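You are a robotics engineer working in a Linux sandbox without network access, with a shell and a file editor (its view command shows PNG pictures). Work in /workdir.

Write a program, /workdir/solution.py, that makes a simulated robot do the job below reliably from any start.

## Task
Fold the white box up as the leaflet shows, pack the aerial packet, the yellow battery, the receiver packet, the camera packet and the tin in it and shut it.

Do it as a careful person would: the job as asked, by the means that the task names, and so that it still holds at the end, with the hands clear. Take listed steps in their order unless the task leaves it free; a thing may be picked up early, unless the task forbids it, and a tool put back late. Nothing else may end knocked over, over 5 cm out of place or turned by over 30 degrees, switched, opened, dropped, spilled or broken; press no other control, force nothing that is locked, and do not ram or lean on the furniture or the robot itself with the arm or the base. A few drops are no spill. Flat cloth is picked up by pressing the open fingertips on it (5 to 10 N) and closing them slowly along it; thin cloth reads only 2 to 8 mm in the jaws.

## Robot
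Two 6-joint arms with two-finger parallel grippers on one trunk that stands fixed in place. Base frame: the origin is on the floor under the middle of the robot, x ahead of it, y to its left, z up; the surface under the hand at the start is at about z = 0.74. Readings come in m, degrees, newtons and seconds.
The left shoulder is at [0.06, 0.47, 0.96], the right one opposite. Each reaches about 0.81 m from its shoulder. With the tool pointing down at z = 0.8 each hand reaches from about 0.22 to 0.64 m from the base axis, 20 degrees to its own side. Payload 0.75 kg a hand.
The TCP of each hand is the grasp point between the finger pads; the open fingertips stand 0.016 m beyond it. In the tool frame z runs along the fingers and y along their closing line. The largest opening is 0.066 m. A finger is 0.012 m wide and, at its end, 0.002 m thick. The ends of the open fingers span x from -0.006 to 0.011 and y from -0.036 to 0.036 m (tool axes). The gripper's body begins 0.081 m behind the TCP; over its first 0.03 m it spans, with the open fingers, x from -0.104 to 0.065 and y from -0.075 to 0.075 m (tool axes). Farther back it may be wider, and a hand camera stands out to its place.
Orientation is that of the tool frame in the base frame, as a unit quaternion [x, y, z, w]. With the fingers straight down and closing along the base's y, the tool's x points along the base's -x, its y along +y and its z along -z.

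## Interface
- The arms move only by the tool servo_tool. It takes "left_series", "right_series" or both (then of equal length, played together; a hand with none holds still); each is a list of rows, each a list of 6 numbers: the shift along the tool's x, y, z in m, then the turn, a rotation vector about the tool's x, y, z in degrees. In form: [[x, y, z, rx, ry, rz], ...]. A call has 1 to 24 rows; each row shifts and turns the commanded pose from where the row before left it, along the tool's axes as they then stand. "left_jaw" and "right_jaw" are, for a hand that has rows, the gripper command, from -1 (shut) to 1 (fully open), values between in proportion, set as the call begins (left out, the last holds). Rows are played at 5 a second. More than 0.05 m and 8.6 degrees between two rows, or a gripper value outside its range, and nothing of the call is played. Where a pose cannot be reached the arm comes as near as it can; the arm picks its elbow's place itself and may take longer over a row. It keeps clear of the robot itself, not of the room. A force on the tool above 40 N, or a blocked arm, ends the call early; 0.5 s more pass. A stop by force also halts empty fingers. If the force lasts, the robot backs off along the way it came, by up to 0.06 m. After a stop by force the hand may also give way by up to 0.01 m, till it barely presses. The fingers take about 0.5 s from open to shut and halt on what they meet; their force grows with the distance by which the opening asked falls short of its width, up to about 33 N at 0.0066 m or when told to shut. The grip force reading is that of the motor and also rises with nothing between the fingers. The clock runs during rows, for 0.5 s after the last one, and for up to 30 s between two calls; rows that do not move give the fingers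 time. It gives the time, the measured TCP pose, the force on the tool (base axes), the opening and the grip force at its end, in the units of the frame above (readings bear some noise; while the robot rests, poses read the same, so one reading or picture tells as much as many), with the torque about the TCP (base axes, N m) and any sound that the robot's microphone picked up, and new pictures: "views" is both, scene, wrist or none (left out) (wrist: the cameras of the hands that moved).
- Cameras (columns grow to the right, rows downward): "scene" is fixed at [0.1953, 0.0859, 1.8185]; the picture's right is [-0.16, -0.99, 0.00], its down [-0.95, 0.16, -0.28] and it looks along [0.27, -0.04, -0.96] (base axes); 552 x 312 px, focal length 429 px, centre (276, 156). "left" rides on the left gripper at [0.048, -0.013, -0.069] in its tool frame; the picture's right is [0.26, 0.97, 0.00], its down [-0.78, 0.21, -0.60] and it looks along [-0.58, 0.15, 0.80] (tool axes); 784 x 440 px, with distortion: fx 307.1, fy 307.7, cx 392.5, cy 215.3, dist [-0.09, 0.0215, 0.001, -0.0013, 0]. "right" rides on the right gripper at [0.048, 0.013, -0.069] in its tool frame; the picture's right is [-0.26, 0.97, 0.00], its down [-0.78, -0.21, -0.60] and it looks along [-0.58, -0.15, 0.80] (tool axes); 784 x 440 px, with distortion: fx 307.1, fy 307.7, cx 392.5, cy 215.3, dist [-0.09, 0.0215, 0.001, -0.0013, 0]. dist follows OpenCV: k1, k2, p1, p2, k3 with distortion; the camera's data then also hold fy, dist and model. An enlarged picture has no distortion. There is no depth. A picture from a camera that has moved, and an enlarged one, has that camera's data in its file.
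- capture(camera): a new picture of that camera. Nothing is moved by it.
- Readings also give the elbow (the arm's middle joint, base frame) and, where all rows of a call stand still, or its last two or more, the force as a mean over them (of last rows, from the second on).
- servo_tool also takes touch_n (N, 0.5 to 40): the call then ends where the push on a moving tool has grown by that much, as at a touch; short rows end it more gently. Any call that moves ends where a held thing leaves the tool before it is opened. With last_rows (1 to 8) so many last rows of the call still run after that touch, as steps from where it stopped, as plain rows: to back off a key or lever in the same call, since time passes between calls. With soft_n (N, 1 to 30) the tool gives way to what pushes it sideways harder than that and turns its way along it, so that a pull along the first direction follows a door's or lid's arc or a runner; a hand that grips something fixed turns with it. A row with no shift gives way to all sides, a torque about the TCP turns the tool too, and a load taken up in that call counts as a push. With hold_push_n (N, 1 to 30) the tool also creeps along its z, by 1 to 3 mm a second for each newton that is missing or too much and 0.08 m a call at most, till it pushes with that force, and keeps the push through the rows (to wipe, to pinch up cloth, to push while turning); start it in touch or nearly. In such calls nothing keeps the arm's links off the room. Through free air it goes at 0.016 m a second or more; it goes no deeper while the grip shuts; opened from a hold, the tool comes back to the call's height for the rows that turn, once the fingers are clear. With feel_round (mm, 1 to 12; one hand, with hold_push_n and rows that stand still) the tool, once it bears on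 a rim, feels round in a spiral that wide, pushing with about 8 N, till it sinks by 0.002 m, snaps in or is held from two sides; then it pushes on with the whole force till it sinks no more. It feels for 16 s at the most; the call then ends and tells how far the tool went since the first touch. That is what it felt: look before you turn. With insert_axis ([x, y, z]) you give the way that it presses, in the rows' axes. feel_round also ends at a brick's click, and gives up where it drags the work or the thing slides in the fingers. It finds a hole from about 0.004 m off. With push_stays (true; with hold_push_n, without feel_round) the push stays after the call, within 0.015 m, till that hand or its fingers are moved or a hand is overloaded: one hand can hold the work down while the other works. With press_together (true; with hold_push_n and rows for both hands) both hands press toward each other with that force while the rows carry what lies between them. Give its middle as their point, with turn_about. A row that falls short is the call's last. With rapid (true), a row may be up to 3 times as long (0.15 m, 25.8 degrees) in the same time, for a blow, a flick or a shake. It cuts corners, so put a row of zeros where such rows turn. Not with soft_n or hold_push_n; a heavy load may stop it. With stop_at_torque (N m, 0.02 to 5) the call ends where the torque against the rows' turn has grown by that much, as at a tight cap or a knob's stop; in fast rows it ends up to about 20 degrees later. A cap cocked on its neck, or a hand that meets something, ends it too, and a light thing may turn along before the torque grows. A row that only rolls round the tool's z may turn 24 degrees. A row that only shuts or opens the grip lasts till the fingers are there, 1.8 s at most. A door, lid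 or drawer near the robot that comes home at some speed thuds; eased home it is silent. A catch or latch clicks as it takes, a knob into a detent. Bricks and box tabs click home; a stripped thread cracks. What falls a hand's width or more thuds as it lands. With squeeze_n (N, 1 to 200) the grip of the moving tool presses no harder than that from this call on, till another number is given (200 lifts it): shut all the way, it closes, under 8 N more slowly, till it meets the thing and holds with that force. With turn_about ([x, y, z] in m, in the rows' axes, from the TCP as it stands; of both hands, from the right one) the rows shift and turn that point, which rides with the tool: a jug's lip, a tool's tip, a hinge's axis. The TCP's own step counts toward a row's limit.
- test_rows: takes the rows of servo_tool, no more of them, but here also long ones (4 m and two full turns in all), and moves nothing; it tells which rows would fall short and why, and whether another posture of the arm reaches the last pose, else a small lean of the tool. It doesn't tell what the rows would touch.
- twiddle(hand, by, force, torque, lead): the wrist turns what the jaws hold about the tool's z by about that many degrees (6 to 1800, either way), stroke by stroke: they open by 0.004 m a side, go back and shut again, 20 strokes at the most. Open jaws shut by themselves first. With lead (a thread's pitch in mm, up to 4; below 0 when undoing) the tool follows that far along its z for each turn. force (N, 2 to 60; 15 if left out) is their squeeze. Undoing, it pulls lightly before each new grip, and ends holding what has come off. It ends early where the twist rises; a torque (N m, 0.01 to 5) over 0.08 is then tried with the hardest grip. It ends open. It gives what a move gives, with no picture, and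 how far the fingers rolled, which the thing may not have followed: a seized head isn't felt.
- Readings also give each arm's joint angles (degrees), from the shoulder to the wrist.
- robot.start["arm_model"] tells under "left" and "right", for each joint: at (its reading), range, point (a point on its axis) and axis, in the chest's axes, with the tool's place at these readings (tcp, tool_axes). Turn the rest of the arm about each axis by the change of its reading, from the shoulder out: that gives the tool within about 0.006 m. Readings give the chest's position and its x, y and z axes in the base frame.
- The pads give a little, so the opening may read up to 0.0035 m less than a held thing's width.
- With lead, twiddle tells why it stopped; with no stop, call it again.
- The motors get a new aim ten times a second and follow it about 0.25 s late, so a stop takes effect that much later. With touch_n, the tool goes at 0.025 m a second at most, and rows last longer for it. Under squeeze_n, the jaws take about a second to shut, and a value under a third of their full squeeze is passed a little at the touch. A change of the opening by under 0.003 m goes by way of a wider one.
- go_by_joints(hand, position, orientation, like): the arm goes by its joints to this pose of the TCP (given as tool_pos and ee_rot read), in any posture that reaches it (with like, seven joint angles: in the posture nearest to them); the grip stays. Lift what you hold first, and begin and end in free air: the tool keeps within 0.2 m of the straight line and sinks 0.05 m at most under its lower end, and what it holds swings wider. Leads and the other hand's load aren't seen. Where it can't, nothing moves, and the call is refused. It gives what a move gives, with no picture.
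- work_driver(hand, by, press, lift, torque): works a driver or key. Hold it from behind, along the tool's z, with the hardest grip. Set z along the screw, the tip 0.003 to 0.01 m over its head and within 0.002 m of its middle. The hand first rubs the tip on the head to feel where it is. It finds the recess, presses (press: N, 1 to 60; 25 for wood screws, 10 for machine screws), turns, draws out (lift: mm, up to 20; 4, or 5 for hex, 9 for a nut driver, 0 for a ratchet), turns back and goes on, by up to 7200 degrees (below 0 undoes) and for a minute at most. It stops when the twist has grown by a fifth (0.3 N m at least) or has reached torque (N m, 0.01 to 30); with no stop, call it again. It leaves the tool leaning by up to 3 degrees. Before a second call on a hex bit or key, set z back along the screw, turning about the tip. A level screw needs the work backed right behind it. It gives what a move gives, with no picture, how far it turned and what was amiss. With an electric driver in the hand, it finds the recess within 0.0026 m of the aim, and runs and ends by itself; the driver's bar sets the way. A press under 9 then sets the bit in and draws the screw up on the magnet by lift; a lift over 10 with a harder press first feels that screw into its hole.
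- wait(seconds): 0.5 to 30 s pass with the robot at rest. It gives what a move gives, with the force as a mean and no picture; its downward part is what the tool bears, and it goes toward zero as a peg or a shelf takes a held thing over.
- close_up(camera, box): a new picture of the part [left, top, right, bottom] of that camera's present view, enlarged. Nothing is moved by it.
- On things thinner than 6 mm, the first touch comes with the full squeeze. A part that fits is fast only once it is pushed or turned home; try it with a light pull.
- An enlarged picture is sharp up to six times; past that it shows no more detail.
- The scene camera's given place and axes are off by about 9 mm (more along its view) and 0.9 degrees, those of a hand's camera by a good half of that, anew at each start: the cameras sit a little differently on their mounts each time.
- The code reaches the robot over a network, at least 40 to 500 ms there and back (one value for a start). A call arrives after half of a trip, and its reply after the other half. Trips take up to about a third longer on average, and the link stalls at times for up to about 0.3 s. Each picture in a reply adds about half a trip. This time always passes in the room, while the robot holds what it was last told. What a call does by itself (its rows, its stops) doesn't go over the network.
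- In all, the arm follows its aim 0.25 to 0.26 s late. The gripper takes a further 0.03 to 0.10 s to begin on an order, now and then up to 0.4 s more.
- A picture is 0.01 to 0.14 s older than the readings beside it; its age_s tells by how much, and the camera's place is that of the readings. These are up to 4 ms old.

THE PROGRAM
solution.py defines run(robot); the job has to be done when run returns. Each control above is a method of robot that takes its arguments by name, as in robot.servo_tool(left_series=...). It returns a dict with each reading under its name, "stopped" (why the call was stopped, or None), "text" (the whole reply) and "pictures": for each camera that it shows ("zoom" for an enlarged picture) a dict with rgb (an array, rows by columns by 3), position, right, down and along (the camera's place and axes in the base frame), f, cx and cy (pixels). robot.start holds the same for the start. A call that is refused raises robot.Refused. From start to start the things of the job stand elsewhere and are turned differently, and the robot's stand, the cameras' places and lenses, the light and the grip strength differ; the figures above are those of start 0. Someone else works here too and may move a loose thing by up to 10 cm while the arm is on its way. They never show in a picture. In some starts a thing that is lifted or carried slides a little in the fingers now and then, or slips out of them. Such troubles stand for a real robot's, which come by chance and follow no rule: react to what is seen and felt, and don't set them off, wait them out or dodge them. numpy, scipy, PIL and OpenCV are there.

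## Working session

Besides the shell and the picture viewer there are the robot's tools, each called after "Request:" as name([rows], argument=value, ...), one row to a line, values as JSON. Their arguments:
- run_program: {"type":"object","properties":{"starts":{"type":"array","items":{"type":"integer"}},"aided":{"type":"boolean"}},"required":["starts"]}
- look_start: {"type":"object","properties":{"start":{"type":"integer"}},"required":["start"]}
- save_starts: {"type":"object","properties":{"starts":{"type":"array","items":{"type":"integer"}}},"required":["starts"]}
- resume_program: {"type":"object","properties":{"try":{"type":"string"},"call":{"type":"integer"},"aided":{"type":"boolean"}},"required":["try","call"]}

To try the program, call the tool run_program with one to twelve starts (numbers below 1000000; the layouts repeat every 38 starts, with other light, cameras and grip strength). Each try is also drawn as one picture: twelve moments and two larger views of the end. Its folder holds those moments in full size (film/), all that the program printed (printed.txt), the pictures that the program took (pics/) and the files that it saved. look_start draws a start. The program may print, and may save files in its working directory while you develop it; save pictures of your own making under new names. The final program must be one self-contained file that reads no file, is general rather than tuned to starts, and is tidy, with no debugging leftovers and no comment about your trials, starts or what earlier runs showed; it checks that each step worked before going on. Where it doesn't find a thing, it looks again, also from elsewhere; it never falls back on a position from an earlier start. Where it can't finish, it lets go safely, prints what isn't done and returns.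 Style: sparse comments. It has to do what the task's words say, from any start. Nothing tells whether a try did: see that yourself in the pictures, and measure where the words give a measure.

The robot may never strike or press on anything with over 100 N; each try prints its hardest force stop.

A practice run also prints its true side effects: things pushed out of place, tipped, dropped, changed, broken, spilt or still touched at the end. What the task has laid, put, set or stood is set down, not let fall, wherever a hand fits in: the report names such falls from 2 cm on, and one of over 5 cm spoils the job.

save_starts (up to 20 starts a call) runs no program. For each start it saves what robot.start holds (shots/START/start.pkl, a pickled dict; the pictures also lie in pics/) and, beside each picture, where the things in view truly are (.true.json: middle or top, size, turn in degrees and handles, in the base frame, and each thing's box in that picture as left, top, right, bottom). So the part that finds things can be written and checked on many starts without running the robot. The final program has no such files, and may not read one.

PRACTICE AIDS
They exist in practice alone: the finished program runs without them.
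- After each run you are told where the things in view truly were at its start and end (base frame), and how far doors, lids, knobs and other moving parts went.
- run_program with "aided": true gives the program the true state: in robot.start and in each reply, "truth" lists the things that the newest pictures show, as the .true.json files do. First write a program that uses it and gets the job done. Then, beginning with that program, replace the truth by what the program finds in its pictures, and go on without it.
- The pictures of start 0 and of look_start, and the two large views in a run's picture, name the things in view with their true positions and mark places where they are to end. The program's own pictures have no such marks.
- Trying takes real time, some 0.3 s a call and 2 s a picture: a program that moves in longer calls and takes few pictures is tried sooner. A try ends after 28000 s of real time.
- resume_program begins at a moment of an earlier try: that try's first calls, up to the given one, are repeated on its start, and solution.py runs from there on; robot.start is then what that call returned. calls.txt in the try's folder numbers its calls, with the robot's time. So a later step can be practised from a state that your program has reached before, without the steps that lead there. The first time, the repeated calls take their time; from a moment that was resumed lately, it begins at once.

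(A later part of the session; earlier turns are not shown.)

```bash
cd /workdir && cat eye.py
```

```text
from box import *

# ---------------------------------------------------------------- seeing

# Colours as log(red / green) and log(green / blue), counted from the table's.
COLOURS = {'table': (0, 0), 'tape': (0.1, 0.07), 'white': (-0.2, -0.3), 'slate': (-0.42, -0.5),
           'aerial packet': (0.75, -0.3), 'yellow battery': (-0.05, 0.65), 'receiver packet': (0.32, 0.33),
           'camera packet': (-0.62, -0.78), 'tin': (-1.05, 0.25)}


class View:
    """A hand camera's picture and its lens. Poses of cameras are in millimetres."""

    def __init__(self, picture, arm):
        self.side, self.joints, self.width = arm.side, arm.joints, arm.width
        self.soft = cv2.GaussianBlur(picture['rgb'].astype(np.float32), (0, 0), 0.7)
        self.focal = np.array([picture['f'], picture.get('fy', picture['f'])])
        self.centre = np.array([picture['cx'], picture['cy']]) - 0.5
        self.dist = np.array(picture.get('dist', np.zeros(5)), float)
        self.open = np.ones(self.soft.shape[:2], np.uint8)

    def project(self, points, pose):
        d = (points - pose[0]) @ pose[1]
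        x, y = np.moveaxis(d[..., :2] / np.maximum(d[..., 2:], 1e-3), -1, 0)
        k1, k2, p1, p2, _ = self.dist
        r = np.minimum(x * x + y * y, 4)
        g = 1 + k1 * r + k2 * r * r
        bent = np.stack([x * g + 2 * p1 * x * y + p2 * (r + 2 * x * x), y * g + p1 * (r + 2 * y * y) + 2 * p2 * x * y], -1)
        return self.centre + self.focal * bent

    def on_level(self, pixel, pose, height):
        K = np.array([[self.focal[0], 0, self.centre[0]], [0, self.focal[1], self.centre[1]], [0, 0, 1]])
        ray = pose[1] @ np.r_[cv2.undistortPoints(np.array([[pixel]], float), K, self.dist)[0, 0], 1]
        return pose[0] + ray * (height - pose[0][2]) / ray[2]

    def mask_fingers(self, mount):
        for s in (-1, 1):
            corners = [(x, s * (self.width * 500 + y), 17 - d) for d in np.linspace(0, 75, 16)
                       for x in (-3 - 0.37 * d, 9 + 0.22 * d) for y in (0.1 * min(d, 35) - 1, 3 + 0.46 * d)]
            outline = np.clip(self.project(np.array(corners), mount), -3000, 3000).astype(np.int32)
            cv2.fillConvexPoly(self.open, cv2.convexHull(outline), 0)
        self.open = cv2.erode(self.open, np.ones((7, 7), np.uint8), borderValue=0)

    @staticmethod
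    def sample(image, pixels):
        at = np.clip(np.round(pixels), 0, np.array(image.shape[1::-1]) - 1).astype(int)
        return image[at[..., 1], at[..., 0]]

    def shows(self, pixels):
        return self.sample(self.open, pixels) > 0

    def chroma(self):
        return -np.diff(np.log(self.soft + 10), axis=2)

    def table_colour(self):
        """The chroma of the brown that prevails in the picture."""
        chroma = self.chroma()
        return np.median(chroma[(chroma > [0.08, 0.15]).all(2) & (self.soft[..., 0] > 50)], axis=0)

    def masks(self, tint):
        chroma = self.chroma() - tint
        nearest = np.argmin([np.square(chroma - np.float32(c)).sum(2) for c in COLOURS.values()], axis=0)
        masks = {name: (nearest == i) & (self.soft.max(2) > 20) for i, name in enumerate(COLOURS)}
        masks['table'] |= masks['tape']
        masks['white'] &= self.soft[..., 2] > 1.1 * np.median(self.soft[..., 2][masks['table']])
        return masks

    def across(self, points, along, out, pose):
        """Pixels of edge points, the unit normals there, and how a point's shift moves it along its normal."""
        uv = self.project(points, pose)
        slopes = np.stack([self.project(points + 0.05 * e, pose) - uv for e in np.eye(3)], -1) / 0.05
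        t = np.einsum('nij,nj->ni', slopes, along)
        n = np.c_[t[:, 1], -t[:, 0]] / (np.linalg.norm(t, axis=1)[:, None] + 1e-9)
        n *= np.sign(np.einsum('ni,nij,nj->n', n, slopes, out))[:, None]
        return uv, n, np.einsum('ni,nij->nj', n, slopes)

    def profiles(self, uv, n, reach):
        at = (uv[:, None] + np.arange(-reach, reach + 1)[None, :, None] * n[:, None]).astype(np.float32)
        return cv2.remap(self.soft, at[..., 0], at[..., 1], cv2.INTER_LINEAR, borderMode=cv2.BORDER_REPLICATE)


def peak(score, slope):
    """Per row: the best column, refined on the slope and counted from the middle, and its score."""
    i = np.arange(len(score))
    k = np.clip(score.argmax(1), 2, score.shape[1] - 3)
    k = k - 1 + np.stack([slope[i, k + d] for d in (-1, 0, 1)], 1).argmax(1)
    a, b, c = (slope[i, k + d] for d in (-1, 0, 1))
    return k - score.shape[1] // 2 + np.clip(0.5 * (a - c) / np.minimum(a - 2 * b + c, -1e-6), -1, 1), score.max(1)


def solve(J, miss, weight, prior, offset):
    """One step of weighted least squares against a prior's precision; also the covariance that is left."""
    cover = np.linalg.inv(J.T @ (J * weight[:, None]) + prior)
    return cover @ (J.T @ (weight * miss) - prior @ offset), cover


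def given_mount(side):
    s = SIGN[side]
    return np.array([47.8, 12.7 * s, -68.8]), frame([-0.5767, -0.1532 * s, 0.8025], np.array([-0.2562 * s, 0.9666, 0]))


def find_mount(view):
    """The hand camera's pose in the tool frame, from the outline of the fingers, after the number of points that fit it."""
    given, width = given_mount(view.side), view.width
    points, along, out = [], [], []
    for y in (-1, 1):
        for start, way, length, normal in (((-0.4, 0, 15.8), (1, 0, 0), 7, Z), ((-2.6, 0.2, 13.8), (-0.37, 0.1, -1), 20, -X),
                                           ((8.9, 3.4, 11.8), (0.2, 0.455, -1), 18, X)):
            way = np.array(way) * [1, y, 1]
            points += [np.multiply(start, [1, y, 1]) + [0, y * width * 500, 0] + t * way for t in np.linspace(0, length, 8)]
            along += [way] * 8
            out += [normal] * 8
    points, along, out = np.array(points), np.array(along), np.array(out)
    best, prior = (0, given), np.diag(np.array([5, 4, 6, 0.003, 0.003, 0.005]) ** -2)
    for guess in ((0, 0, 0), (6, 0, 0), (-6, 0, 0), (0, 0, 8), (0, 0, -8)):
        x = np.r_[guess, 0.0, 0, 0]
        for reach in (35, 25, 15, 10, 6, 4, 4):
            pose = given[0] + x[:3], rexp(x[3:]) @ given[1]
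            uv, n, g = view.across(points, along, out, pose)
            grey = view.profiles(uv, n, reach + 2).mean(2)
            miss, score = peak(np.log((grey[:, 4:] + 12) / (grey[:, :-4] + 12)), grey[:, 3:-1] - grey[:, 1:-3])
            J, loose = np.c_[-g, np.cross(g, points - pose[0])], max(0.4, reach / 4 - 1)
            x += solve(J, miss, (score > 0.3) / (loose ** 2 + miss ** 2), prior, x)[0]
        hits = ((score > 0.3) & (abs(miss) < 0.8)).sum()
        best = max(best, (hits, (given[0] + x[:3], rexp(x[3:]) @ given[1])), key=lambda c: c[0])
    return best


NAMES = list(PANELS)


def cut_edges():
    """Points along the blank's cut edges: panel number (twice), place, direction and outward normal."""
    shapes = {name: np.array(panel[3], np.float32) for name, panel in PANELS.items()}
    rows = []
    for i, (name, shape) in enumerate(shapes.items()):
        joined = [shapes[k] for k in PANELS if PANELS[k][0] == name or PANELS[name][0] == k]
        for a, b in zip(shape.astype(float), np.roll(shape, -1, 0).astype(float)):
            length = np.linalg.norm(b - a)
            t = (b - a) / length
            n = np.array([t[1], -t[0]])
            n *= -cv2.pointPolygonTest(shape, tuple((a + b) / 2 + 0.5 * n), False)
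            count = int(length / 5)
            for k in range(count if length > 8 else 0):
                p = a + t * (2 + (length - 4) * (k + 0.5) / count)
                if all(cv2.pointPolygonTest(other, tuple(p + 0.5 * n), True) < -0.7 for other in joined):
                    rows.append([i, i, *p, 0, *t, 0, *n, 0])
    rows += [[0, 0, s * x, y, 0, 1, 0, 0, 0, out, 0] for s in (-1, 1) for x in range(42, 72, 7) for y, out in ((-77.7, 1), (-73, -1))]
    return rows + [[0, 0, s * x, -75.3, 0, 0, 1, 0, s * out, 0, 0] for s in (-1, 1) for x, out in ((37.6, 1), (74.4, -1))]


def crease_edges():
    """The same for either side of each crease, with the number of the panel beyond it in second place."""
    rows = []
    for i, (parent, crease, out, outline) in list(enumerate(PANELS.values()))[1:]:
        along, corners = np.cross(Z, out), np.c_[outline, np.zeros(len(outline))] - [*crease, 0]
        span = corners[corners @ out < 1] @ along
        for t in np.arange(span.min() + 4, span.max() - 3, 7):
            for pair, way in (((i, NAMES.index(parent)), -out), ((NAMES.index(parent), i), out)):
                rows.append([*pair, *([*crease, 0] + t * along + 0.5 * way), *along, *way])
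    return rows


EDGES = np.array(cut_edges() + crease_edges())


def carried(name):
    """The panels that turn with this one."""
    return [name] + [k for child in NAMES if PANELS[child][0] == name for k in carried(child)]


def among(owner, names):
    return np.isin(owner, [NAMES.index(k) for name in names for k in carried(name)])


def outline_masks():
    masks = np.zeros((len(NAMES), 540, 320), np.uint8)
    for mask, name in zip(masks, NAMES):
        cv2.fillPoly(mask, [np.round(np.array(PANELS[name][3]) + [160, 200]).astype(np.int32)], 1)
    return masks


MASKS = outline_masks()


def hidden(points, eye, frames, owners=None):
    """Which points lie behind a panel other than their owners, seen from the eye."""
    covered = np.zeros(len(points), bool)
    for i, (R, p) in enumerate(frames):
        a, b = (eye - p) @ R, (points - p) @ R
        for face in (0.2, CARD - 0.2):
            t = (face - a[2]) / (b[:, 2] - a[2] + 1e-9)
            hit = np.clip(np.round(a[:2] + t[:, None] * (b[:, :2] - a[:2]) + [160, 200]), 0, [319, 539]).astype(int)
            covered |= (t > 0) & (t < 0.995) & (MASKS[i, hit[:, 1], hit[:, 0]] > 0) & (owners is None or (owners != i).all(1))
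    return covered


class Edges:
    """The points of the box's cut edges and outline that a camera should see, for given crease angles."""

    def __init__(self, view, pose, angles, balls, skip=()):
        self.view, self.pose, self.frames = view, pose, [panel_frame(name, angles) for name in NAMES]
        owners, (flat, along, out) = EDGES[:, :2].astype(int), np.split(EDGES[:, 2:], 3, axis=1)
        owner, beyond = owners.T
        turns, shifts = (np.array([f[k] for f in self.frames]) for k in (0, 1))
        R = turns[owner]
        points = np.einsum('nij,nj->ni', R, flat) + shifts[owner]
        far = np.linalg.norm(points - pose[0], axis=1)
        facing, next_facing = ((((pose[0] - points) * turns[k, :, 2]).sum(1) - CARD / 2) / far for k in (owner, beyond))
        points += CARD * (facing > -0.12)[:, None] * R[:, :, 2]
        out = np.where(abs(facing[:, None]) < 0.12, -Z, out)
        shown = ((points - pose[0]) @ pose[1][:, 2] > 0.45 * far) & view.shows(view.project(points, pose)) & ~among(owner, skip)
        shown &= (owner == beyond) | (facing < -0.15) & (next_facing > 0.03)
        shown[shown] = ~hidden(points[shown], pose[0], self.frames, owners[shown]) & ~behind(points[shown], pose[0], balls)
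        self.points, self.owner = points[shown], owner[shown]
        along, out = (np.einsum('nij,nj->ni', R[shown], v[shown]) for v in (along, out))
        self.pixels, self.normals, self.slopes = view.across(self.points, along, out, pose)

    def jacobian(self, moves, names):
        """How the points move across their edges with the camera's moves and with these creases."""
        J = [np.c_[-self.slopes, np.cross(self.slopes, self.points - self.pose[0])] @ moves]
        for name in names:
            R, p = self.frames[NAMES.index(name)]
            axis, pivot = R @ np.cross(PANELS[name][2], Z), R @ [*PANELS[name][1], CARD / 2] + p
            J.append(np.radians((np.cross(axis, self.points - pivot) * self.slopes).sum(1) * among(self.owner, [name]))[:, None])
        return np.hstack(J)

    def measure(self, loose):
        """How far across each edge white card meets brown or, on top of the box, a dark gap; and whether it does."""
        reach = int(2.2 * loose.max()) + 1
        v = self.view.profiles(self.pixels, self.normals, reach + 3) + 6
        blue, brown = v[..., 2], np.log(v[..., 0] / v[..., 2])
        outer = np.maximum(brown[:, 6:], brown[:, 5:-1])
        slope = (blue[:, 2:-4] - blue[:, 4:-2]) / (blue[:, :-6] + blue[:, 6:])
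        edge = (outer - brown[:, :-6] > 0.2) & (blue[:, :-6] > 45) & (blue[:, :-6] > 1.25 * blue[:, 5:-1]) & (v[:, 5:-1, 0] > 40)
        edge |= (self.points[:, 2:] > 30) & (blue[:, :-6] > 80) & (blue[:, :-6] > 2.2 * blue[:, 4:-2])
        near = np.exp(-0.125 * (np.arange(-reach, reach + 1) / loose[:, None]) ** 2)
        miss, score = peak(np.where(edge & (near > 0.5), np.minimum(slope, 0.25), 0) * near, slope)
        return miss, score > 0.05

    def support(self, loose=2.5):
        """How well the picture bears these edges out; here a sharp step of any kind counts for something."""
        if len(self.points) < 8:
            return 0
        miss, found = self.measure(np.full(len(self.points), loose))
        v = np.log(self.view.profiles(self.pixels, self.normals, 5)[..., 2] + 12)
        step = (abs(v[:, 2:] - v[:, :-2]) * np.exp(-0.5 * (np.arange(-4, 5) / loose) ** 2)).max(1)
        sharp = np.clip((step - 0.08) / 0.15, 0, 1) * (self.points[:, 2] > 8)
        return (np.maximum(found * np.exp(-0.5 * (miss / loose) ** 2), 0.7 * sharp) - 0.3).sum()


class Fit:
    """Fits the box's edges to a picture.

    place(x) is the camera's pose in the box frame after a change x of some unknowns, whose covariance is cover;
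    doubt gives the spread of each crease angle that is to be found as well; guess is a camera pose to begin from."""

    def __init__(self, view, place, cover, angles, doubt, balls, guess=None, skip=()):
        self.angles, self.free = dict(angles), list(doubt)
        n = len(cover)
        before = np.diag(np.r_[np.zeros(n), np.square([doubt[k] for k in self.free])])
        before[:n, :n] = cover
        prior, x = np.linalg.inv(before), np.zeros(len(before))
        self.share, self.count, self.good = 0, 0, False
        for scale in (() if guess is None else (None,) * 3) + (1, 1, 0.7, 0.5, 0.3, 0.2, 0.1, 0.05, 0, 0):
            self.pose = place(x[:n])
            if scale in (None, 1):
                moves = np.array([np.r_[p - self.pose[0], rlog(R @ self.pose[1].T)]
                                  for p, R in map(place, x[:n] + np.eye(n) * 0.01)]).T / 0.01
            self.edges = edges = Edges(view, self.pose, self.angles, balls, skip)
            if len(edges.points) < 8:
                return
            J = edges.jacobian(moves, self.free)
            if scale is None:
                miss = ((view.project(edges.points, guess) - edges.pixels) * edges.normals).sum(1)
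                x += solve(J, miss, np.full(len(J), 0.002), prior, x)[0]
                continue
            spread = np.sqrt(((J @ before) * J).sum(1))
            loose = np.hypot(np.minimum(scale * spread, 20 if guess is None else 10 * scale), 1.5)
            miss, found = edges.measure(loose)
            step = np.zeros(len(x))
            for _ in range(4):
                step, after = solve(J, miss, 0.3 * found / ((0.45 * loose) ** 2 + (miss - J @ step) ** 2), prior, x)
            x += step
            self.angles.update({k: angles[k] + v for k, v in zip(self.free, x[n:])})
        self.hits = found & (abs(miss - J @ step) < 1.5)
        self.share, self.count = self.hits.mean(), self.hits.sum()
        self.good = self.share > 0.3 and self.count > 10
        self.change, self.cover = x[:n], after[:n, :n]


def behind(points, eye, balls):
    """Which points lie behind one of the balls, seen from the eye."""
    sight, centres = points - eye, balls[:, :3] - eye
    t = np.clip(sight @ centres.T / np.square(sight).sum(1)[:, None], 0, 1)
    return (np.linalg.norm(t[..., None] * sight[:, None] - centres, axis=2) < balls[:, 3]).any(1)


CELL = 4
GRID = np.stack(np.meshgrid(np.arange(0, 900, CELL), np.arange(-700, 700, CELL), [TABLE * 1000], indexing='ij'), -1)[:, :, 0]
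WITHIN = (abs(GRID[..., 0] - 400) < 180) & (abs(GRID[..., 1]) < 280)


def from_above(view, pose, mask):
    """A mask of the picture, laid on the table."""
    pixels = view.project(GRID, pose)
    return view.sample(mask, pixels) & view.shows(pixels) & ((GRID - pose[0]) @ pose[1][:, 2] > 0)


def outlines(angles):
    """Each panel's corners in the box frame."""
    frames = {name: panel_frame(name, angles) for name in NAMES}
    return {name: np.array([(x, y, CARD / 2) for x, y in PANELS[name][3]]) @ R.T + p for name, (R, p) in frames.items()}


def match_outline(white, brown, shapes, eye, centre, yaws):
    """The place and turn at which the shapes, seen from the eye, part white from brown best."""
    best, half = (-np.inf, None), 90
    signed = white.astype(np.float32) - brown
    for yaw in yaws:
        mask = np.zeros((2 * half + 1,) * 2, np.float32)
        for shape in shapes:
            corners = shape @ rz(yaw).T + centre
            corners = eye + (corners - eye) * ((centre[2] - eye[2]) / (corners[:, 2] - eye[2]))[:, None]
            cv2.fillPoly(mask, [np.round((corners - centre)[:, 1::-1] / CELL + half).astype(np.int32)], 1)
        score = cv2.filter2D(signed, -1, mask - cv2.GaussianBlur(mask, (0, 0), 4), borderType=cv2.BORDER_CONSTANT)
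        score -= cv2.filter2D(brown.astype(np.float32), -1, 0.05 * mask, borderType=cv2.BORDER_CONSTANT)
        i = np.unravel_index(np.where(WITHIN, score, -np.inf).argmax(), score.shape)
        best = max(best, (score[i], np.r_[GRID[i][:2], yaw]), key=lambda c: c[0])
    return best[1]


SIZES = {'aerial packet': (96, 24, 22), 'yellow battery': (64, 30, 21), 'receiver packet': (54, 38, 20),
         'camera packet': (48, 36, 22), 'tin': (43, 43, 22)}
BEARINGS = np.array([(cos(a), sin(a)) for a in range(0, 360, 15)])


class Thing:
    """One of the things to pack: its middle (mm, base frame), the turn of its length, and its size as it lies."""

    def __init__(self, name, centre, yaw, size):
        self.name, self.centre, self.yaw, self.size = name, np.array(centre, float), yaw, np.array(size, float)
        self.round = name == 'tin' and size[0] == size[1]

    def corners(self):
        flat = BEARINGS if self.round else [(1, 1), (-1, 1), (-1, -1), (1, -1)]
        return np.array([(x, y, z) for z in (-1, 1) for x, y in flat]) * self.size / 2 @ rz(self.yaw).T + self.centre

    def edges(self):
        top = np.split(self.corners(), 2)[1]
        return top if self.round else np.linspace(top, np.roll(top, 1, 0), 10)[1:].reshape(-1, 3)

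    def covers(self, point):
        return (abs((point - self.centre) @ rz(self.yaw))[:2] < self.size[:2] / 2).all()


def fit_thing(name, view, pose, outline, level):
    """The thing whose outline comes nearest to a patch of its colour, and the misfit in millimetres."""
    length, width, height = SIZES[name]
    extent = (outline @ BEARINGS.T).max(0)
    best = (np.inf, None)
    for handicap, size in ((0, (length, width, height)), (0.7, (length, height, width))):
        middle = view.on_level(outline.mean(0), pose, level + size[2] / 2)
        scale = (middle - pose[0]) @ pose[1][:, 2] / view.focal[0]

        def misses(x):
            corners = Thing(name, middle + [x[0], x[1], 0], x[2], size).corners()
            return np.r_[((view.project(corners, pose) @ BEARINGS.T).max(0) + x[3] - extent) * scale, x[3] * scale]

        def evenness(yaw):
            miss = misses([0, 0, yaw, 0])[:-1]
            return np.square(miss + np.roll(miss, len(miss) // 2)).sum()

        found = least_squares(misses, [0, 0, min(range(0, 180, 12), key=evenness), 0], diff_step=0.01, max_nfev=20)
        thing = Thing(name, middle + [*found.x[:2], 0], found.x[2], size)
        best = min(best, (handicap + math.sqrt(np.square(found.fun).mean()), thing), key=lambda c: c[0])
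    return best


class World:
    """What is known of the arms' joint offsets, the box's place and angles, and the things around it."""

    PARTS = {'left': slice(0, 6), 'right': slice(6, 12)}

    def __init__(self, rig):
        self.rig = rig
        self.state = np.r_[np.zeros(12), 400, 0, 0]
        self.cover = np.diag(np.square([0.7, 0.7, 0.7, 2.5, 2, 2.5] * 2 + [1, 1, 1]))
        self.angles = dict.fromkeys(NAMES, 0.0)
        self.mirror = np.eye(3)
        self.mounts, self.clearest, self.tints, self.things = {}, {}, {}, {}

    @property
    def place(self):
        return self.state[12:]

    @property
    def origin(self):
        return np.r_[self.place[:2], TABLE * 1000]

    @property
    def R(self):
        return rz(self.place[2]) @ self.mirror

    def to_base(self, points):
        return self.origin + np.asarray(points, float) @ self.R.T

    def to_box(self, points):
        return (points - self.origin) @ self.R

    def loosen(self, shift, turn):
        """The box may have moved by about so many millimetres and degrees."""
        self.cover[12:, 12:] += np.diag(np.square([shift, shift, turn]))

    def camera(self, view, state=None):
        p, R = forward(view.side, view.joints + (self.state if state is None else state)[self.PARTS[view.side]])
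        mount = self.mounts[view.side]
        return p * 1000 + R @ mount[0], R @ mount[1]

    def in_box(self, pose, place):
        turn = self.mirror @ rz(place[2]).T
        return turn @ (pose[0] - [*place[:2], TABLE * 1000]), turn @ pose[1]

    def fit(self, view, doubt=None, angles=None, guess=None, skip=()):
        def place(x):
            state = self.state + x[:15]
            p, R = self.camera(view, state)
            return self.in_box((p + x[15:18], rexp(np.radians(x[18:])) @ R), state[12:])

        cover = np.diag(np.square([0] * 15 + [0.7] * 3 + [0.25] * 3))
        cover[:15, :15] = self.cover
        return Fit(view, place, cover, {**self.angles, **(angles or {})}, doubt or {}, self.other_hand(view), guess, skip)

    def other_hand(self, view):
        return np.c_[self.to_box(1000 * view.balls[:, :3]), 1000 * view.balls[:, 3]]

    def scan(self, view, options):
        """The fit for the best of some options for crease angles; those near what was expected count a little more."""
        def surprise(angles):
            return 0.08 * sum(abs(angles[name] - self.angles[name]) for name in names)

        names, balls = list(options[0]), self.other_hand(view)
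        fixed = self.fit(view, skip=names)
        if fixed.count < 30:
            fixed = self.fit(view, dict.fromkeys(names, 4))
        options = options + [{name: self.angles[name] for name in names}]
        best = sorted(options, key=lambda o: surprise(o) - Edges(view, fixed.pose, {**self.angles, **o}, balls).support())[:3]
        fits = [self.fit(view, dict.fromkeys(names, 3), option, fixed.pose) for option in best]
        return max(fits, key=lambda fit: fit.edges.support(1.5) - surprise(fit.angles))

    def accept(self, fit):
        self.state, self.cover = self.state + fit.change[:15], fit.cover[:15, :15]
        self.angles.update(fit.angles)
        for side, arm in self.rig.arms.items():
            arm.correct(self.state[self.PARTS[side]])

    def search(self, view):
        """Where the box seems to lie in a wide view, whatever was thought before."""
        pose, masks = self.camera(view), view.masks(self.tints[view.side])
        shapes = [shape @ self.mirror for shape in outlines(self.angles).values()]
        white, brown = (from_above(view, pose, masks[k]) for k in ('white', 'table'))
        rough = match_outline(white, brown, shapes, pose[0], self.origin, range(-90, 90, 6))
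        return match_outline(white, brown, shapes, pose[0], np.r_[rough[:2], TABLE * 1000], rough[2] + np.arange(-4, 5, 2))

    def footprint(self, place, margin):
        """The cells of the table within a margin of the box, if it lay at this place."""
        mask = np.ones(GRID.shape[:2], np.uint8)
        for shape in outlines(self.angles).values():
            corners = (shape @ (rz(place[2]) @ self.mirror).T)[:, :2] + place[:2] - GRID[0, 0, :2]
            cv2.fillPoly(mask, [np.round(corners[:, ::-1] / CELL).astype(np.int32)], 0)
        return cv2.distanceTransform(mask, cv2.DIST_L2, 5) * CELL < margin

    def leaflet_foot(self, view):
        """Points (base frame) of the near edge of what is white behind the flat blank."""
        white = from_above(view, self.camera(view), view.masks(self.tints[view.side])['white'])
        white &= ~self.footprint(self.place, 18) & (GRID[..., 0] > 470) & (abs(GRID[..., 1]) < 450)
        white = cv2.morphologyEx(white.astype(np.uint8), cv2.MORPH_OPEN, np.ones((3, 3), np.uint8))
        _, labels, stats, _ = cv2.connectedComponentsWithStats(white)
        white = (white > 0) & (stats[labels, cv2.CC_STAT_AREA] > 150)
        columns = np.flatnonzero(white.any(0))
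        return GRID[white.argmax(0)[columns], columns, :2]

    def spot_things(self, view):
        """The things that show whole in a picture."""
        pose, masks, seen = self.camera(view), view.masks(self.tints[view.side]), {}
        for name in SIZES:
            mask = cv2.morphologyEx(masks[name].astype(np.uint8), cv2.MORPH_OPEN, np.ones((2, 2), np.uint8), anchor=(0, 0))
            mask = masks[name] & (cv2.dilate(mask, np.ones((3, 3), np.uint8)) > 0)
            count, labels, stats, _ = cv2.connectedComponentsWithStats(cv2.dilate(mask.astype(np.uint8), np.ones((5, 5), np.uint8)))
            fits = []
            for i in 1 + np.argsort(-stats[1:, cv2.CC_STAT_AREA])[:3]:
                outline = cv2.convexHull(np.argwhere(mask & (labels == i))[:, ::-1].astype(np.int32))[:, 0].astype(float)
                if cv2.contourArea(outline.astype(np.float32)) > 150 and view.shows(outline).all():
                    x, y, _ = self.to_box(view.on_level(outline.mean(0), pose, TABLE * 1000 + 12))
                    fits.append(fit_thing(name, view, pose, outline, TABLE * 1000 + CARD * (abs(x) < 100 and -80 < y < 280)))
            fits = [f for f in fits if min(np.linalg.norm(f[1].centre - 1000 * p) for p in SHOULDER.values()) < 800]
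            misfit, thing = min(fits, key=lambda c: c[0], default=(np.inf, None))
            if misfit < 2.6:
                seen[name] = thing
        return seen
```

```bash
cd /workdir && cat hand.py
```

```text
from eye import *

# ---------------------------------------------------------------- the hands at the box

def shovel(out, lean, tilt, along):
    """A tool that closes across an edge; it leans outward by lean and points along the edge by tilt."""
    return spin(np.cross(Z, out), lean) @ pointing(azimuth(along), tilt)


def within_reach(side, pose, bend=38):
    q = inverse(side, pose)
    return q is not None and q[2] > bend and (q > LIMITS[:, 0] + 4).all() and (q < LIMITS[:, 1] - 4).all()


def drawn_in(side, pose):
    """The pose, or the nearest one toward the shoulder that the arm reaches."""
    inward = unit((SHOULDER[side] - pose[0]) * [1, 1, 0])
    poses = ((pose[0] + d * inward, pose[1]) for d in np.arange(0, 0.2, 0.005))
    return next((p for p in poses if within_reach(side, p)), pose)


def choices(ranges):
    return [dict(zip(ranges, values)) for values in itertools.product(*ranges.values())]


class Bench:
    """Both hands at work. Places (mm), turns and forces are in the box frame unless called base."""

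    def __init__(self, robot):
        self.rig = Rig(robot)
        self.world = World(self.rig)
        self.holder, self.held, self.wanted, self.down = None, None, 0, 0
        self.leaflet = np.zeros((0, 2))

    def arm(self, end):
        """The arm at the lid's end (1) or at the front end (-1)."""
        return self.rig.arms['left' if end * self.world.mirror[1, 1] > 0 else 'right']

    def corner(self, R, facing, width):
        """In the tool frame: the shut fingertips, or the lowest corner of the pad that faces this way."""
        if facing is None:
            return TIP
        side = -np.sign(R[:, 1] @ self.world.R @ facing)
        return TIP + [0.005 * np.clip(-10 * R[2, 0], -1, 1), side * width / 2000, 0]

    def pose(self, point, R, facing=None, width=OPEN, load=(0, 0, 0)):
        R = self.world.R @ R @ self.world.mirror
        return self.world.to_base(point) / 1000 - R @ self.corner(R, facing, width), R, self.world.R @ load

    def where(self, arm, facing=None):
        p, R = arm.pose
        return self.world.to_box(1000 * (p + R @ self.corner(R, facing, 1000 * arm.width)))

    def felt(self, arm):
        return arm.feel() @ self.world.R

    def move(self, paths, brace=None, **options):
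        """A move, while the holding hand pushes sideways by brace. Card that leaves the jaws is no reason to stop."""
        paths = {a: path if isinstance(path, list) else [path] for a, path in paths.items()}
        for _ in range(4):
            if self.holder:
                load = self.world.R @ ((0, 0, 0) if brace is None else brace) - self.down * Z
                paths[self.holder] = [(*self.held, load)]
            stop = self.rig.move(paths, **options)
            if stop is None:
                missing = self.wanted - self.holder.feel()[2] if self.holder else 0
                self.down = np.clip(self.down + 0.6 * missing * (not -5 < missing < 3), 5, 40)
                return
            if 'left the tool' not in stop:
                break
            paths = {a: path[int(np.argmin([gap(a.pose, p)[0] for p in path])):] for a, path in paths.items()}
        raise Trouble(stop)

    def press(self, paths, **options):
        self.move(paths, **{'step': 0.008, 'free': False, **options})

    def rise(self, arm, height=130):
        short = TABLE + height / 1000 - arm.goal[0][2]
        if short > 0.01:
            self.move({arm: drawn_in(arm.side, (arm.goal[0] + short * Z, arm.goal[1]))})

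    def travel(self, arm, pose, width=None):
        self.rise(arm, 100)
        self.rig.travel(arm, pose)
        if width is not None and abs(1000 * arm.width - width) > 2:
            self.move({arm: pose}, jaws={arm: width}, rest=2)

    def park(self, *arms):
        for arm in arms:
            if arm is self.holder:
                self.let_go()
            if gap(arm.goal, REST[arm.side])[0] > 0.01:
                self.travel(arm, REST[arm.side])

    def hold(self, arm, point, R, force=22):
        """Holds the box down with shut fingertips."""
        self.wanted = force
        if self.holder is not arm or np.linalg.norm(self.where(arm)[:2] - point) > 9:
            self.park(*(a for a in self.rig.arms.values() if a is not arm))
            self.let_go()
            self.travel(arm, self.pose([*point, 120], R), 0)
            self.move({arm: [self.pose([*point, z], R) for z in (40, 11)]}, step=0.02)
            self.holder, self.held, self.down = arm, self.pose([*point, 5], R)[:2], 0.55 * force
        for _ in range(7):
            self.press({})
            if arm.feel()[2] > force - 3:
                return
        raise Trouble('the card was not felt under the holding hand')

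    def let_go(self):
        if self.holder:
            arm, self.holder = self.holder, None
            self.move({arm: [self.held, (self.held[0] + 0.1 * Z, self.held[1])]}, step=0.02)

    def retreat(self):
        """Takes both hands off whatever they touch, backward along the fingers and up; the holding hand last."""
        for arm in sorted(self.rig.arms.values(), key=lambda a: a is self.holder):
            p, R = arm.pose
            if p[2] < TABLE + 0.12:
                self.rig.move({arm: (p, R)}, jaws={arm: 1000 * arm.width + 10 * (arm is not self.holder)}, rest=2, squeeze_n=200)
                back = p - 0.04 * R[:, 2]
                self.rig.move({arm: [(back, R), drawn_in(arm.side, (np.r_[back[:2], max(back[2], TABLE + 0.14)], R))]}, step=0.015)
        self.holder = None

    # ------------------------------------------------------------ looking

    def shoot(self, arm):
        self.rig.wait(0.6)
        view = View(self.rig.robot.capture(camera=arm.side)['pictures'][arm.side], arm)
        other = next(a for a in self.rig.arms.values() if a is not arm)
        view.balls = hull(other.side, other.pose, other.width)
        view.mask_fingers(self.world.mounts.get(arm.side) or given_mount(arm.side))
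        return view

    def gaze(self, arm, target, distance, turn, sight=21):
        """The pose from which a point (base frame) shows above the open fingers; turn(more) leans more to reach farther."""
        eye = (self.world.mounts.get(arm.side) or given_mount(arm.side))[0]
        for more in range(0, 40, 4):
            R = turn(more)
            pose = (target - R @ (eye + distance * ry(-sight) @ Z)) / 1000, R
            if within_reach(arm.side, pose):
                return pose
        raise Trouble('no place to look from')

    def bearing(self, arm, point):
        return azimuth(point / 1000 - SHOULDER[arm.side])

    def wide_view(self, arm, target):
        inward = SIGN[arm.side] * X
        self.travel(arm, self.gaze(arm, np.r_[target, 1000 * TABLE], 430, lambda more: spin(inward, 4 + more) @ pointing(0, -14)), OPEN)
        return self.shoot(arm)

    def top_view(self, end, target, distance=240):
        arm, toward = self.arm(end), azimuth(self.world.R @ Y * -end)
        self.travel(arm, self.gaze(arm, self.world.to_base(target), distance, lambda more: pointing(toward, more), 15), OPEN)
        return self.shoot(arm)

    def track(self, view, options=None, moved=(2, 0.7), share=0):
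        """Updates the box's place, and picks among options for its angles, from a picture; False if it does not fit."""
        self.world.loosen(*moved)
        fit = self.world.scan(view, options) if options else self.world.fit(view)
        if not fit.good or fit.share < share:
            return False
        self.world.accept(fit)
        return True

    def look(self, arm, options=None):
        if not self.track(self.shoot(arm), options):
            raise Trouble('the box is not where it was')

    def find_box(self, arm, mirrors=None):
        """Searches the table for the box; returns the picture that showed it."""
        world = self.world
        self.park(*(a for a in self.rig.arms.values() if a is not arm))
        for x, y in ((400, 0), (340, 90), (460, 40)):
            view = self.wide_view(arm, (x, -y * SIGN[arm.side]))
            self.adjust_camera(view)
            fits, before = [], (world.state.copy(), world.cover.copy())
            for mirror in mirrors or [world.mirror]:
                world.mirror = mirror
                place = world.search(view)
                world.state[12:] = place
                world.loosen(60, 20)
                fits.append((world.fit(view, guess=world.in_box(world.camera(view), place)), mirror, place))
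                world.state, world.cover = before[0].copy(), before[1].copy()
            fit, world.mirror, place = max(fits, key=lambda c: c[0].count * c[0].share)
            if fit.good and fit.count > 50:
                world.state[12:] = place
                world.accept(fit)
                return view
        raise Trouble('the box was not found')

    def adjust_camera(self, view):
        """Learns the table's colour and, from the clearest picture of the fingers, how the camera sits."""
        world = self.world
        if view.side not in world.tints:
            world.tints[view.side], world.clearest[view.side] = view.table_colour(), 0
            world.mounts[view.side] = given_mount(view.side)
        clearness, mount = find_mount(view)
        if clearness > world.clearest[view.side]:
            world.clearest[view.side], world.mounts[view.side] = clearness, mount

    def calibrate(self):
        """Finds the flat blank and the leaflet, and learns from them where the hands truly are."""
        world, arms, wide = self.world, list(self.rig.arms.values()), []
        self.move({arm: arm.goal for arm in arms}, jaws=dict.fromkeys(arms, OPEN), rest=2)
        for arm in arms[::-1]:
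            state, cover = world.state.copy(), world.cover.copy()
            views = [self.find_box(arm, None if wide else [np.diag([1.0, m, 1]) for m in (1, -1)])]
            end = 1 if arm is self.arm(1) else -1
            for across, height, tilt in ((0, 150, 8), (-45, 80, 20), (50, 70, 10)):
                point = np.array([across, 60 + 125 * end, height], float)
                point += max(0, 300 - world.to_base(point)[0]) * X
                self.travel(arm, drawn_in(arm.side, self.pose(point, pointing(-90 * end, tilt))))
                views.append(self.shoot(arm))
                self.adjust_camera(views[-1])
                if not self.track(views[-1], moved=(0, 0)):
                    views = [self.find_box(arm)]
            if world.clearest[arm.side] < 36:
                raise Trouble('the fingers do not show in their camera')
            # With the camera's seat settled, the pictures are fitted anew.
            guesses = [world.in_box(world.camera(view), world.place) for view in views]
            world.state[:12], world.cover = state[:12], cover
            if wide and np.linalg.norm(world.place - state[12:]) < 30:
                world.state[12:] = state[12:]
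            else:
                world.loosen(60, 20)
            for fit in (world.fit(view, guess=guess) for view, guess in zip(views, guesses)):
                if fit.good:
                    world.accept(fit)
            wide.append(views[0])
        self.leaflet = np.vstack([world.leaflet_foot(view) for view in wide])

    def survey(self, end, target, options=None):
        """Measures the box's place, and the angles of some creases, from above."""
        for distance, share in ((240, 0.4), (300, 0.35), (270, 0)):
            if self.track(self.top_view(end, target, distance), options, (3, 1), share):
                return
            self.find_box(self.arm(end))
        raise Trouble('the folds could not be made out')

    # ------------------------------------------------------------ sliding the box

    def home(self, x=398):
        return np.array([x, -67 * self.world.mirror[1, 1], 0])

    def room_behind(self, points, margin):
        """How far from the robot the box may lie before these points of it come near the leaflet."""
        points = np.asarray(points, float)[:, :2] @ self.world.mirror[:2, :2] + self.home(0)[:2]
        apart = self.leaflet[:, None] - points
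        return apart[..., 0][abs(apart[..., 1]) < margin + 10].min(initial=1000) - margin

    def station(self, near, far, along=(0, 0)):
        """Has the box lie square and where the fingers can work from -near to far across it, at these places along it."""
        card = np.vstack([np.linspace(shape, np.roll(shape, 1, 0), 8).reshape(-1, 3) for shape in outlines(self.world.angles).values()])
        work = [(far, y) for y in np.linspace(*along, 12)]
        most = min(558 - far, 420, self.room_behind(work, 28), self.room_behind(card, 5))
        least = min(238 + near, most - 14)
        goal = self.home(np.clip(398, least + 7, most - 7))
        for attempt in range(7):
            x, y, yaw = self.world.place
            slack = max(0, attempt - 3)
            if least - 2 * slack <= x <= most + 2 * slack and abs(y - goal[1]) < 11 + 2 * slack and abs(yaw) < 3 + slack:
                return
            self.slide(goal)
        raise Trouble('the box could not be slid into place')

    def slide(self, goal):
        """Drags the box by two fingertips, as far apart as its flat parts allow."""
        world, spots = self.world, {}
        self.let_go()
        for end, y, wide in ((1, *((302, 55) if world.angles['flap'] < 6 else (245, 45))),
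                             (-1, *((-160, 65) if world.angles['front'] < 6 else (-15, 0)))):
            arm = self.arm(end)
            point = np.array([np.clip(385 - world.to_base([0, y, 0])[0], -wide, wide), y, 0])
            spots[arm] = point, pointing(self.bearing(arm, world.to_base(point)), 10) if wide else pointing(azimuth(world.R @ -Y), -20)

        def poses(place, height, pushes):
            turn = rz(place[2]) @ world.mirror
            return {arm: ((np.r_[place[:2], 1000 * TABLE + height] + turn @ point) / 1000 - R @ TIP, R, -pushes[arm] * Z)
                    for arm, (point, R) in spots.items()}

        start, pushes = world.place.copy(), dict.fromkeys(spots, 0.0)
        for arm, pose in poses(start, 100, pushes).items():
            self.travel(arm, pose, 0)
        self.move(poses(start, 12, pushes), step=0.02)
        pushes = dict.fromkeys(spots, 6.0)
        world.loosen(*(0.15 * np.array([np.linalg.norm((goal - start) * [1, 1, 3]), abs(goal - start)[2]]) + [4, 1]))
        for t in np.linspace(0, 1, 2 + int(np.linalg.norm((goal - start) * [1, 1, 4]) / 15)):
            world.state[12:] = start + t * (goal - start)
            self.press(poses(world.place, 4, pushes), step=0.006)
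            for arm in spots:
                pushes[arm] = np.clip(pushes[arm] + 0.5 * (12 - arm.feel()[2]), 5, 16)
            if max(np.linalg.norm(arm.force) for arm in spots) > 30:
                break
        self.move(poses(world.place, 100, dict.fromkeys(spots, 0.0)), step=0.02)
        self.park(self.arm(1))
        if not self.track(self.top_view(-1, [0, -60, 0], 280), share=0.45):
            self.find_box(self.arm(-1))
```

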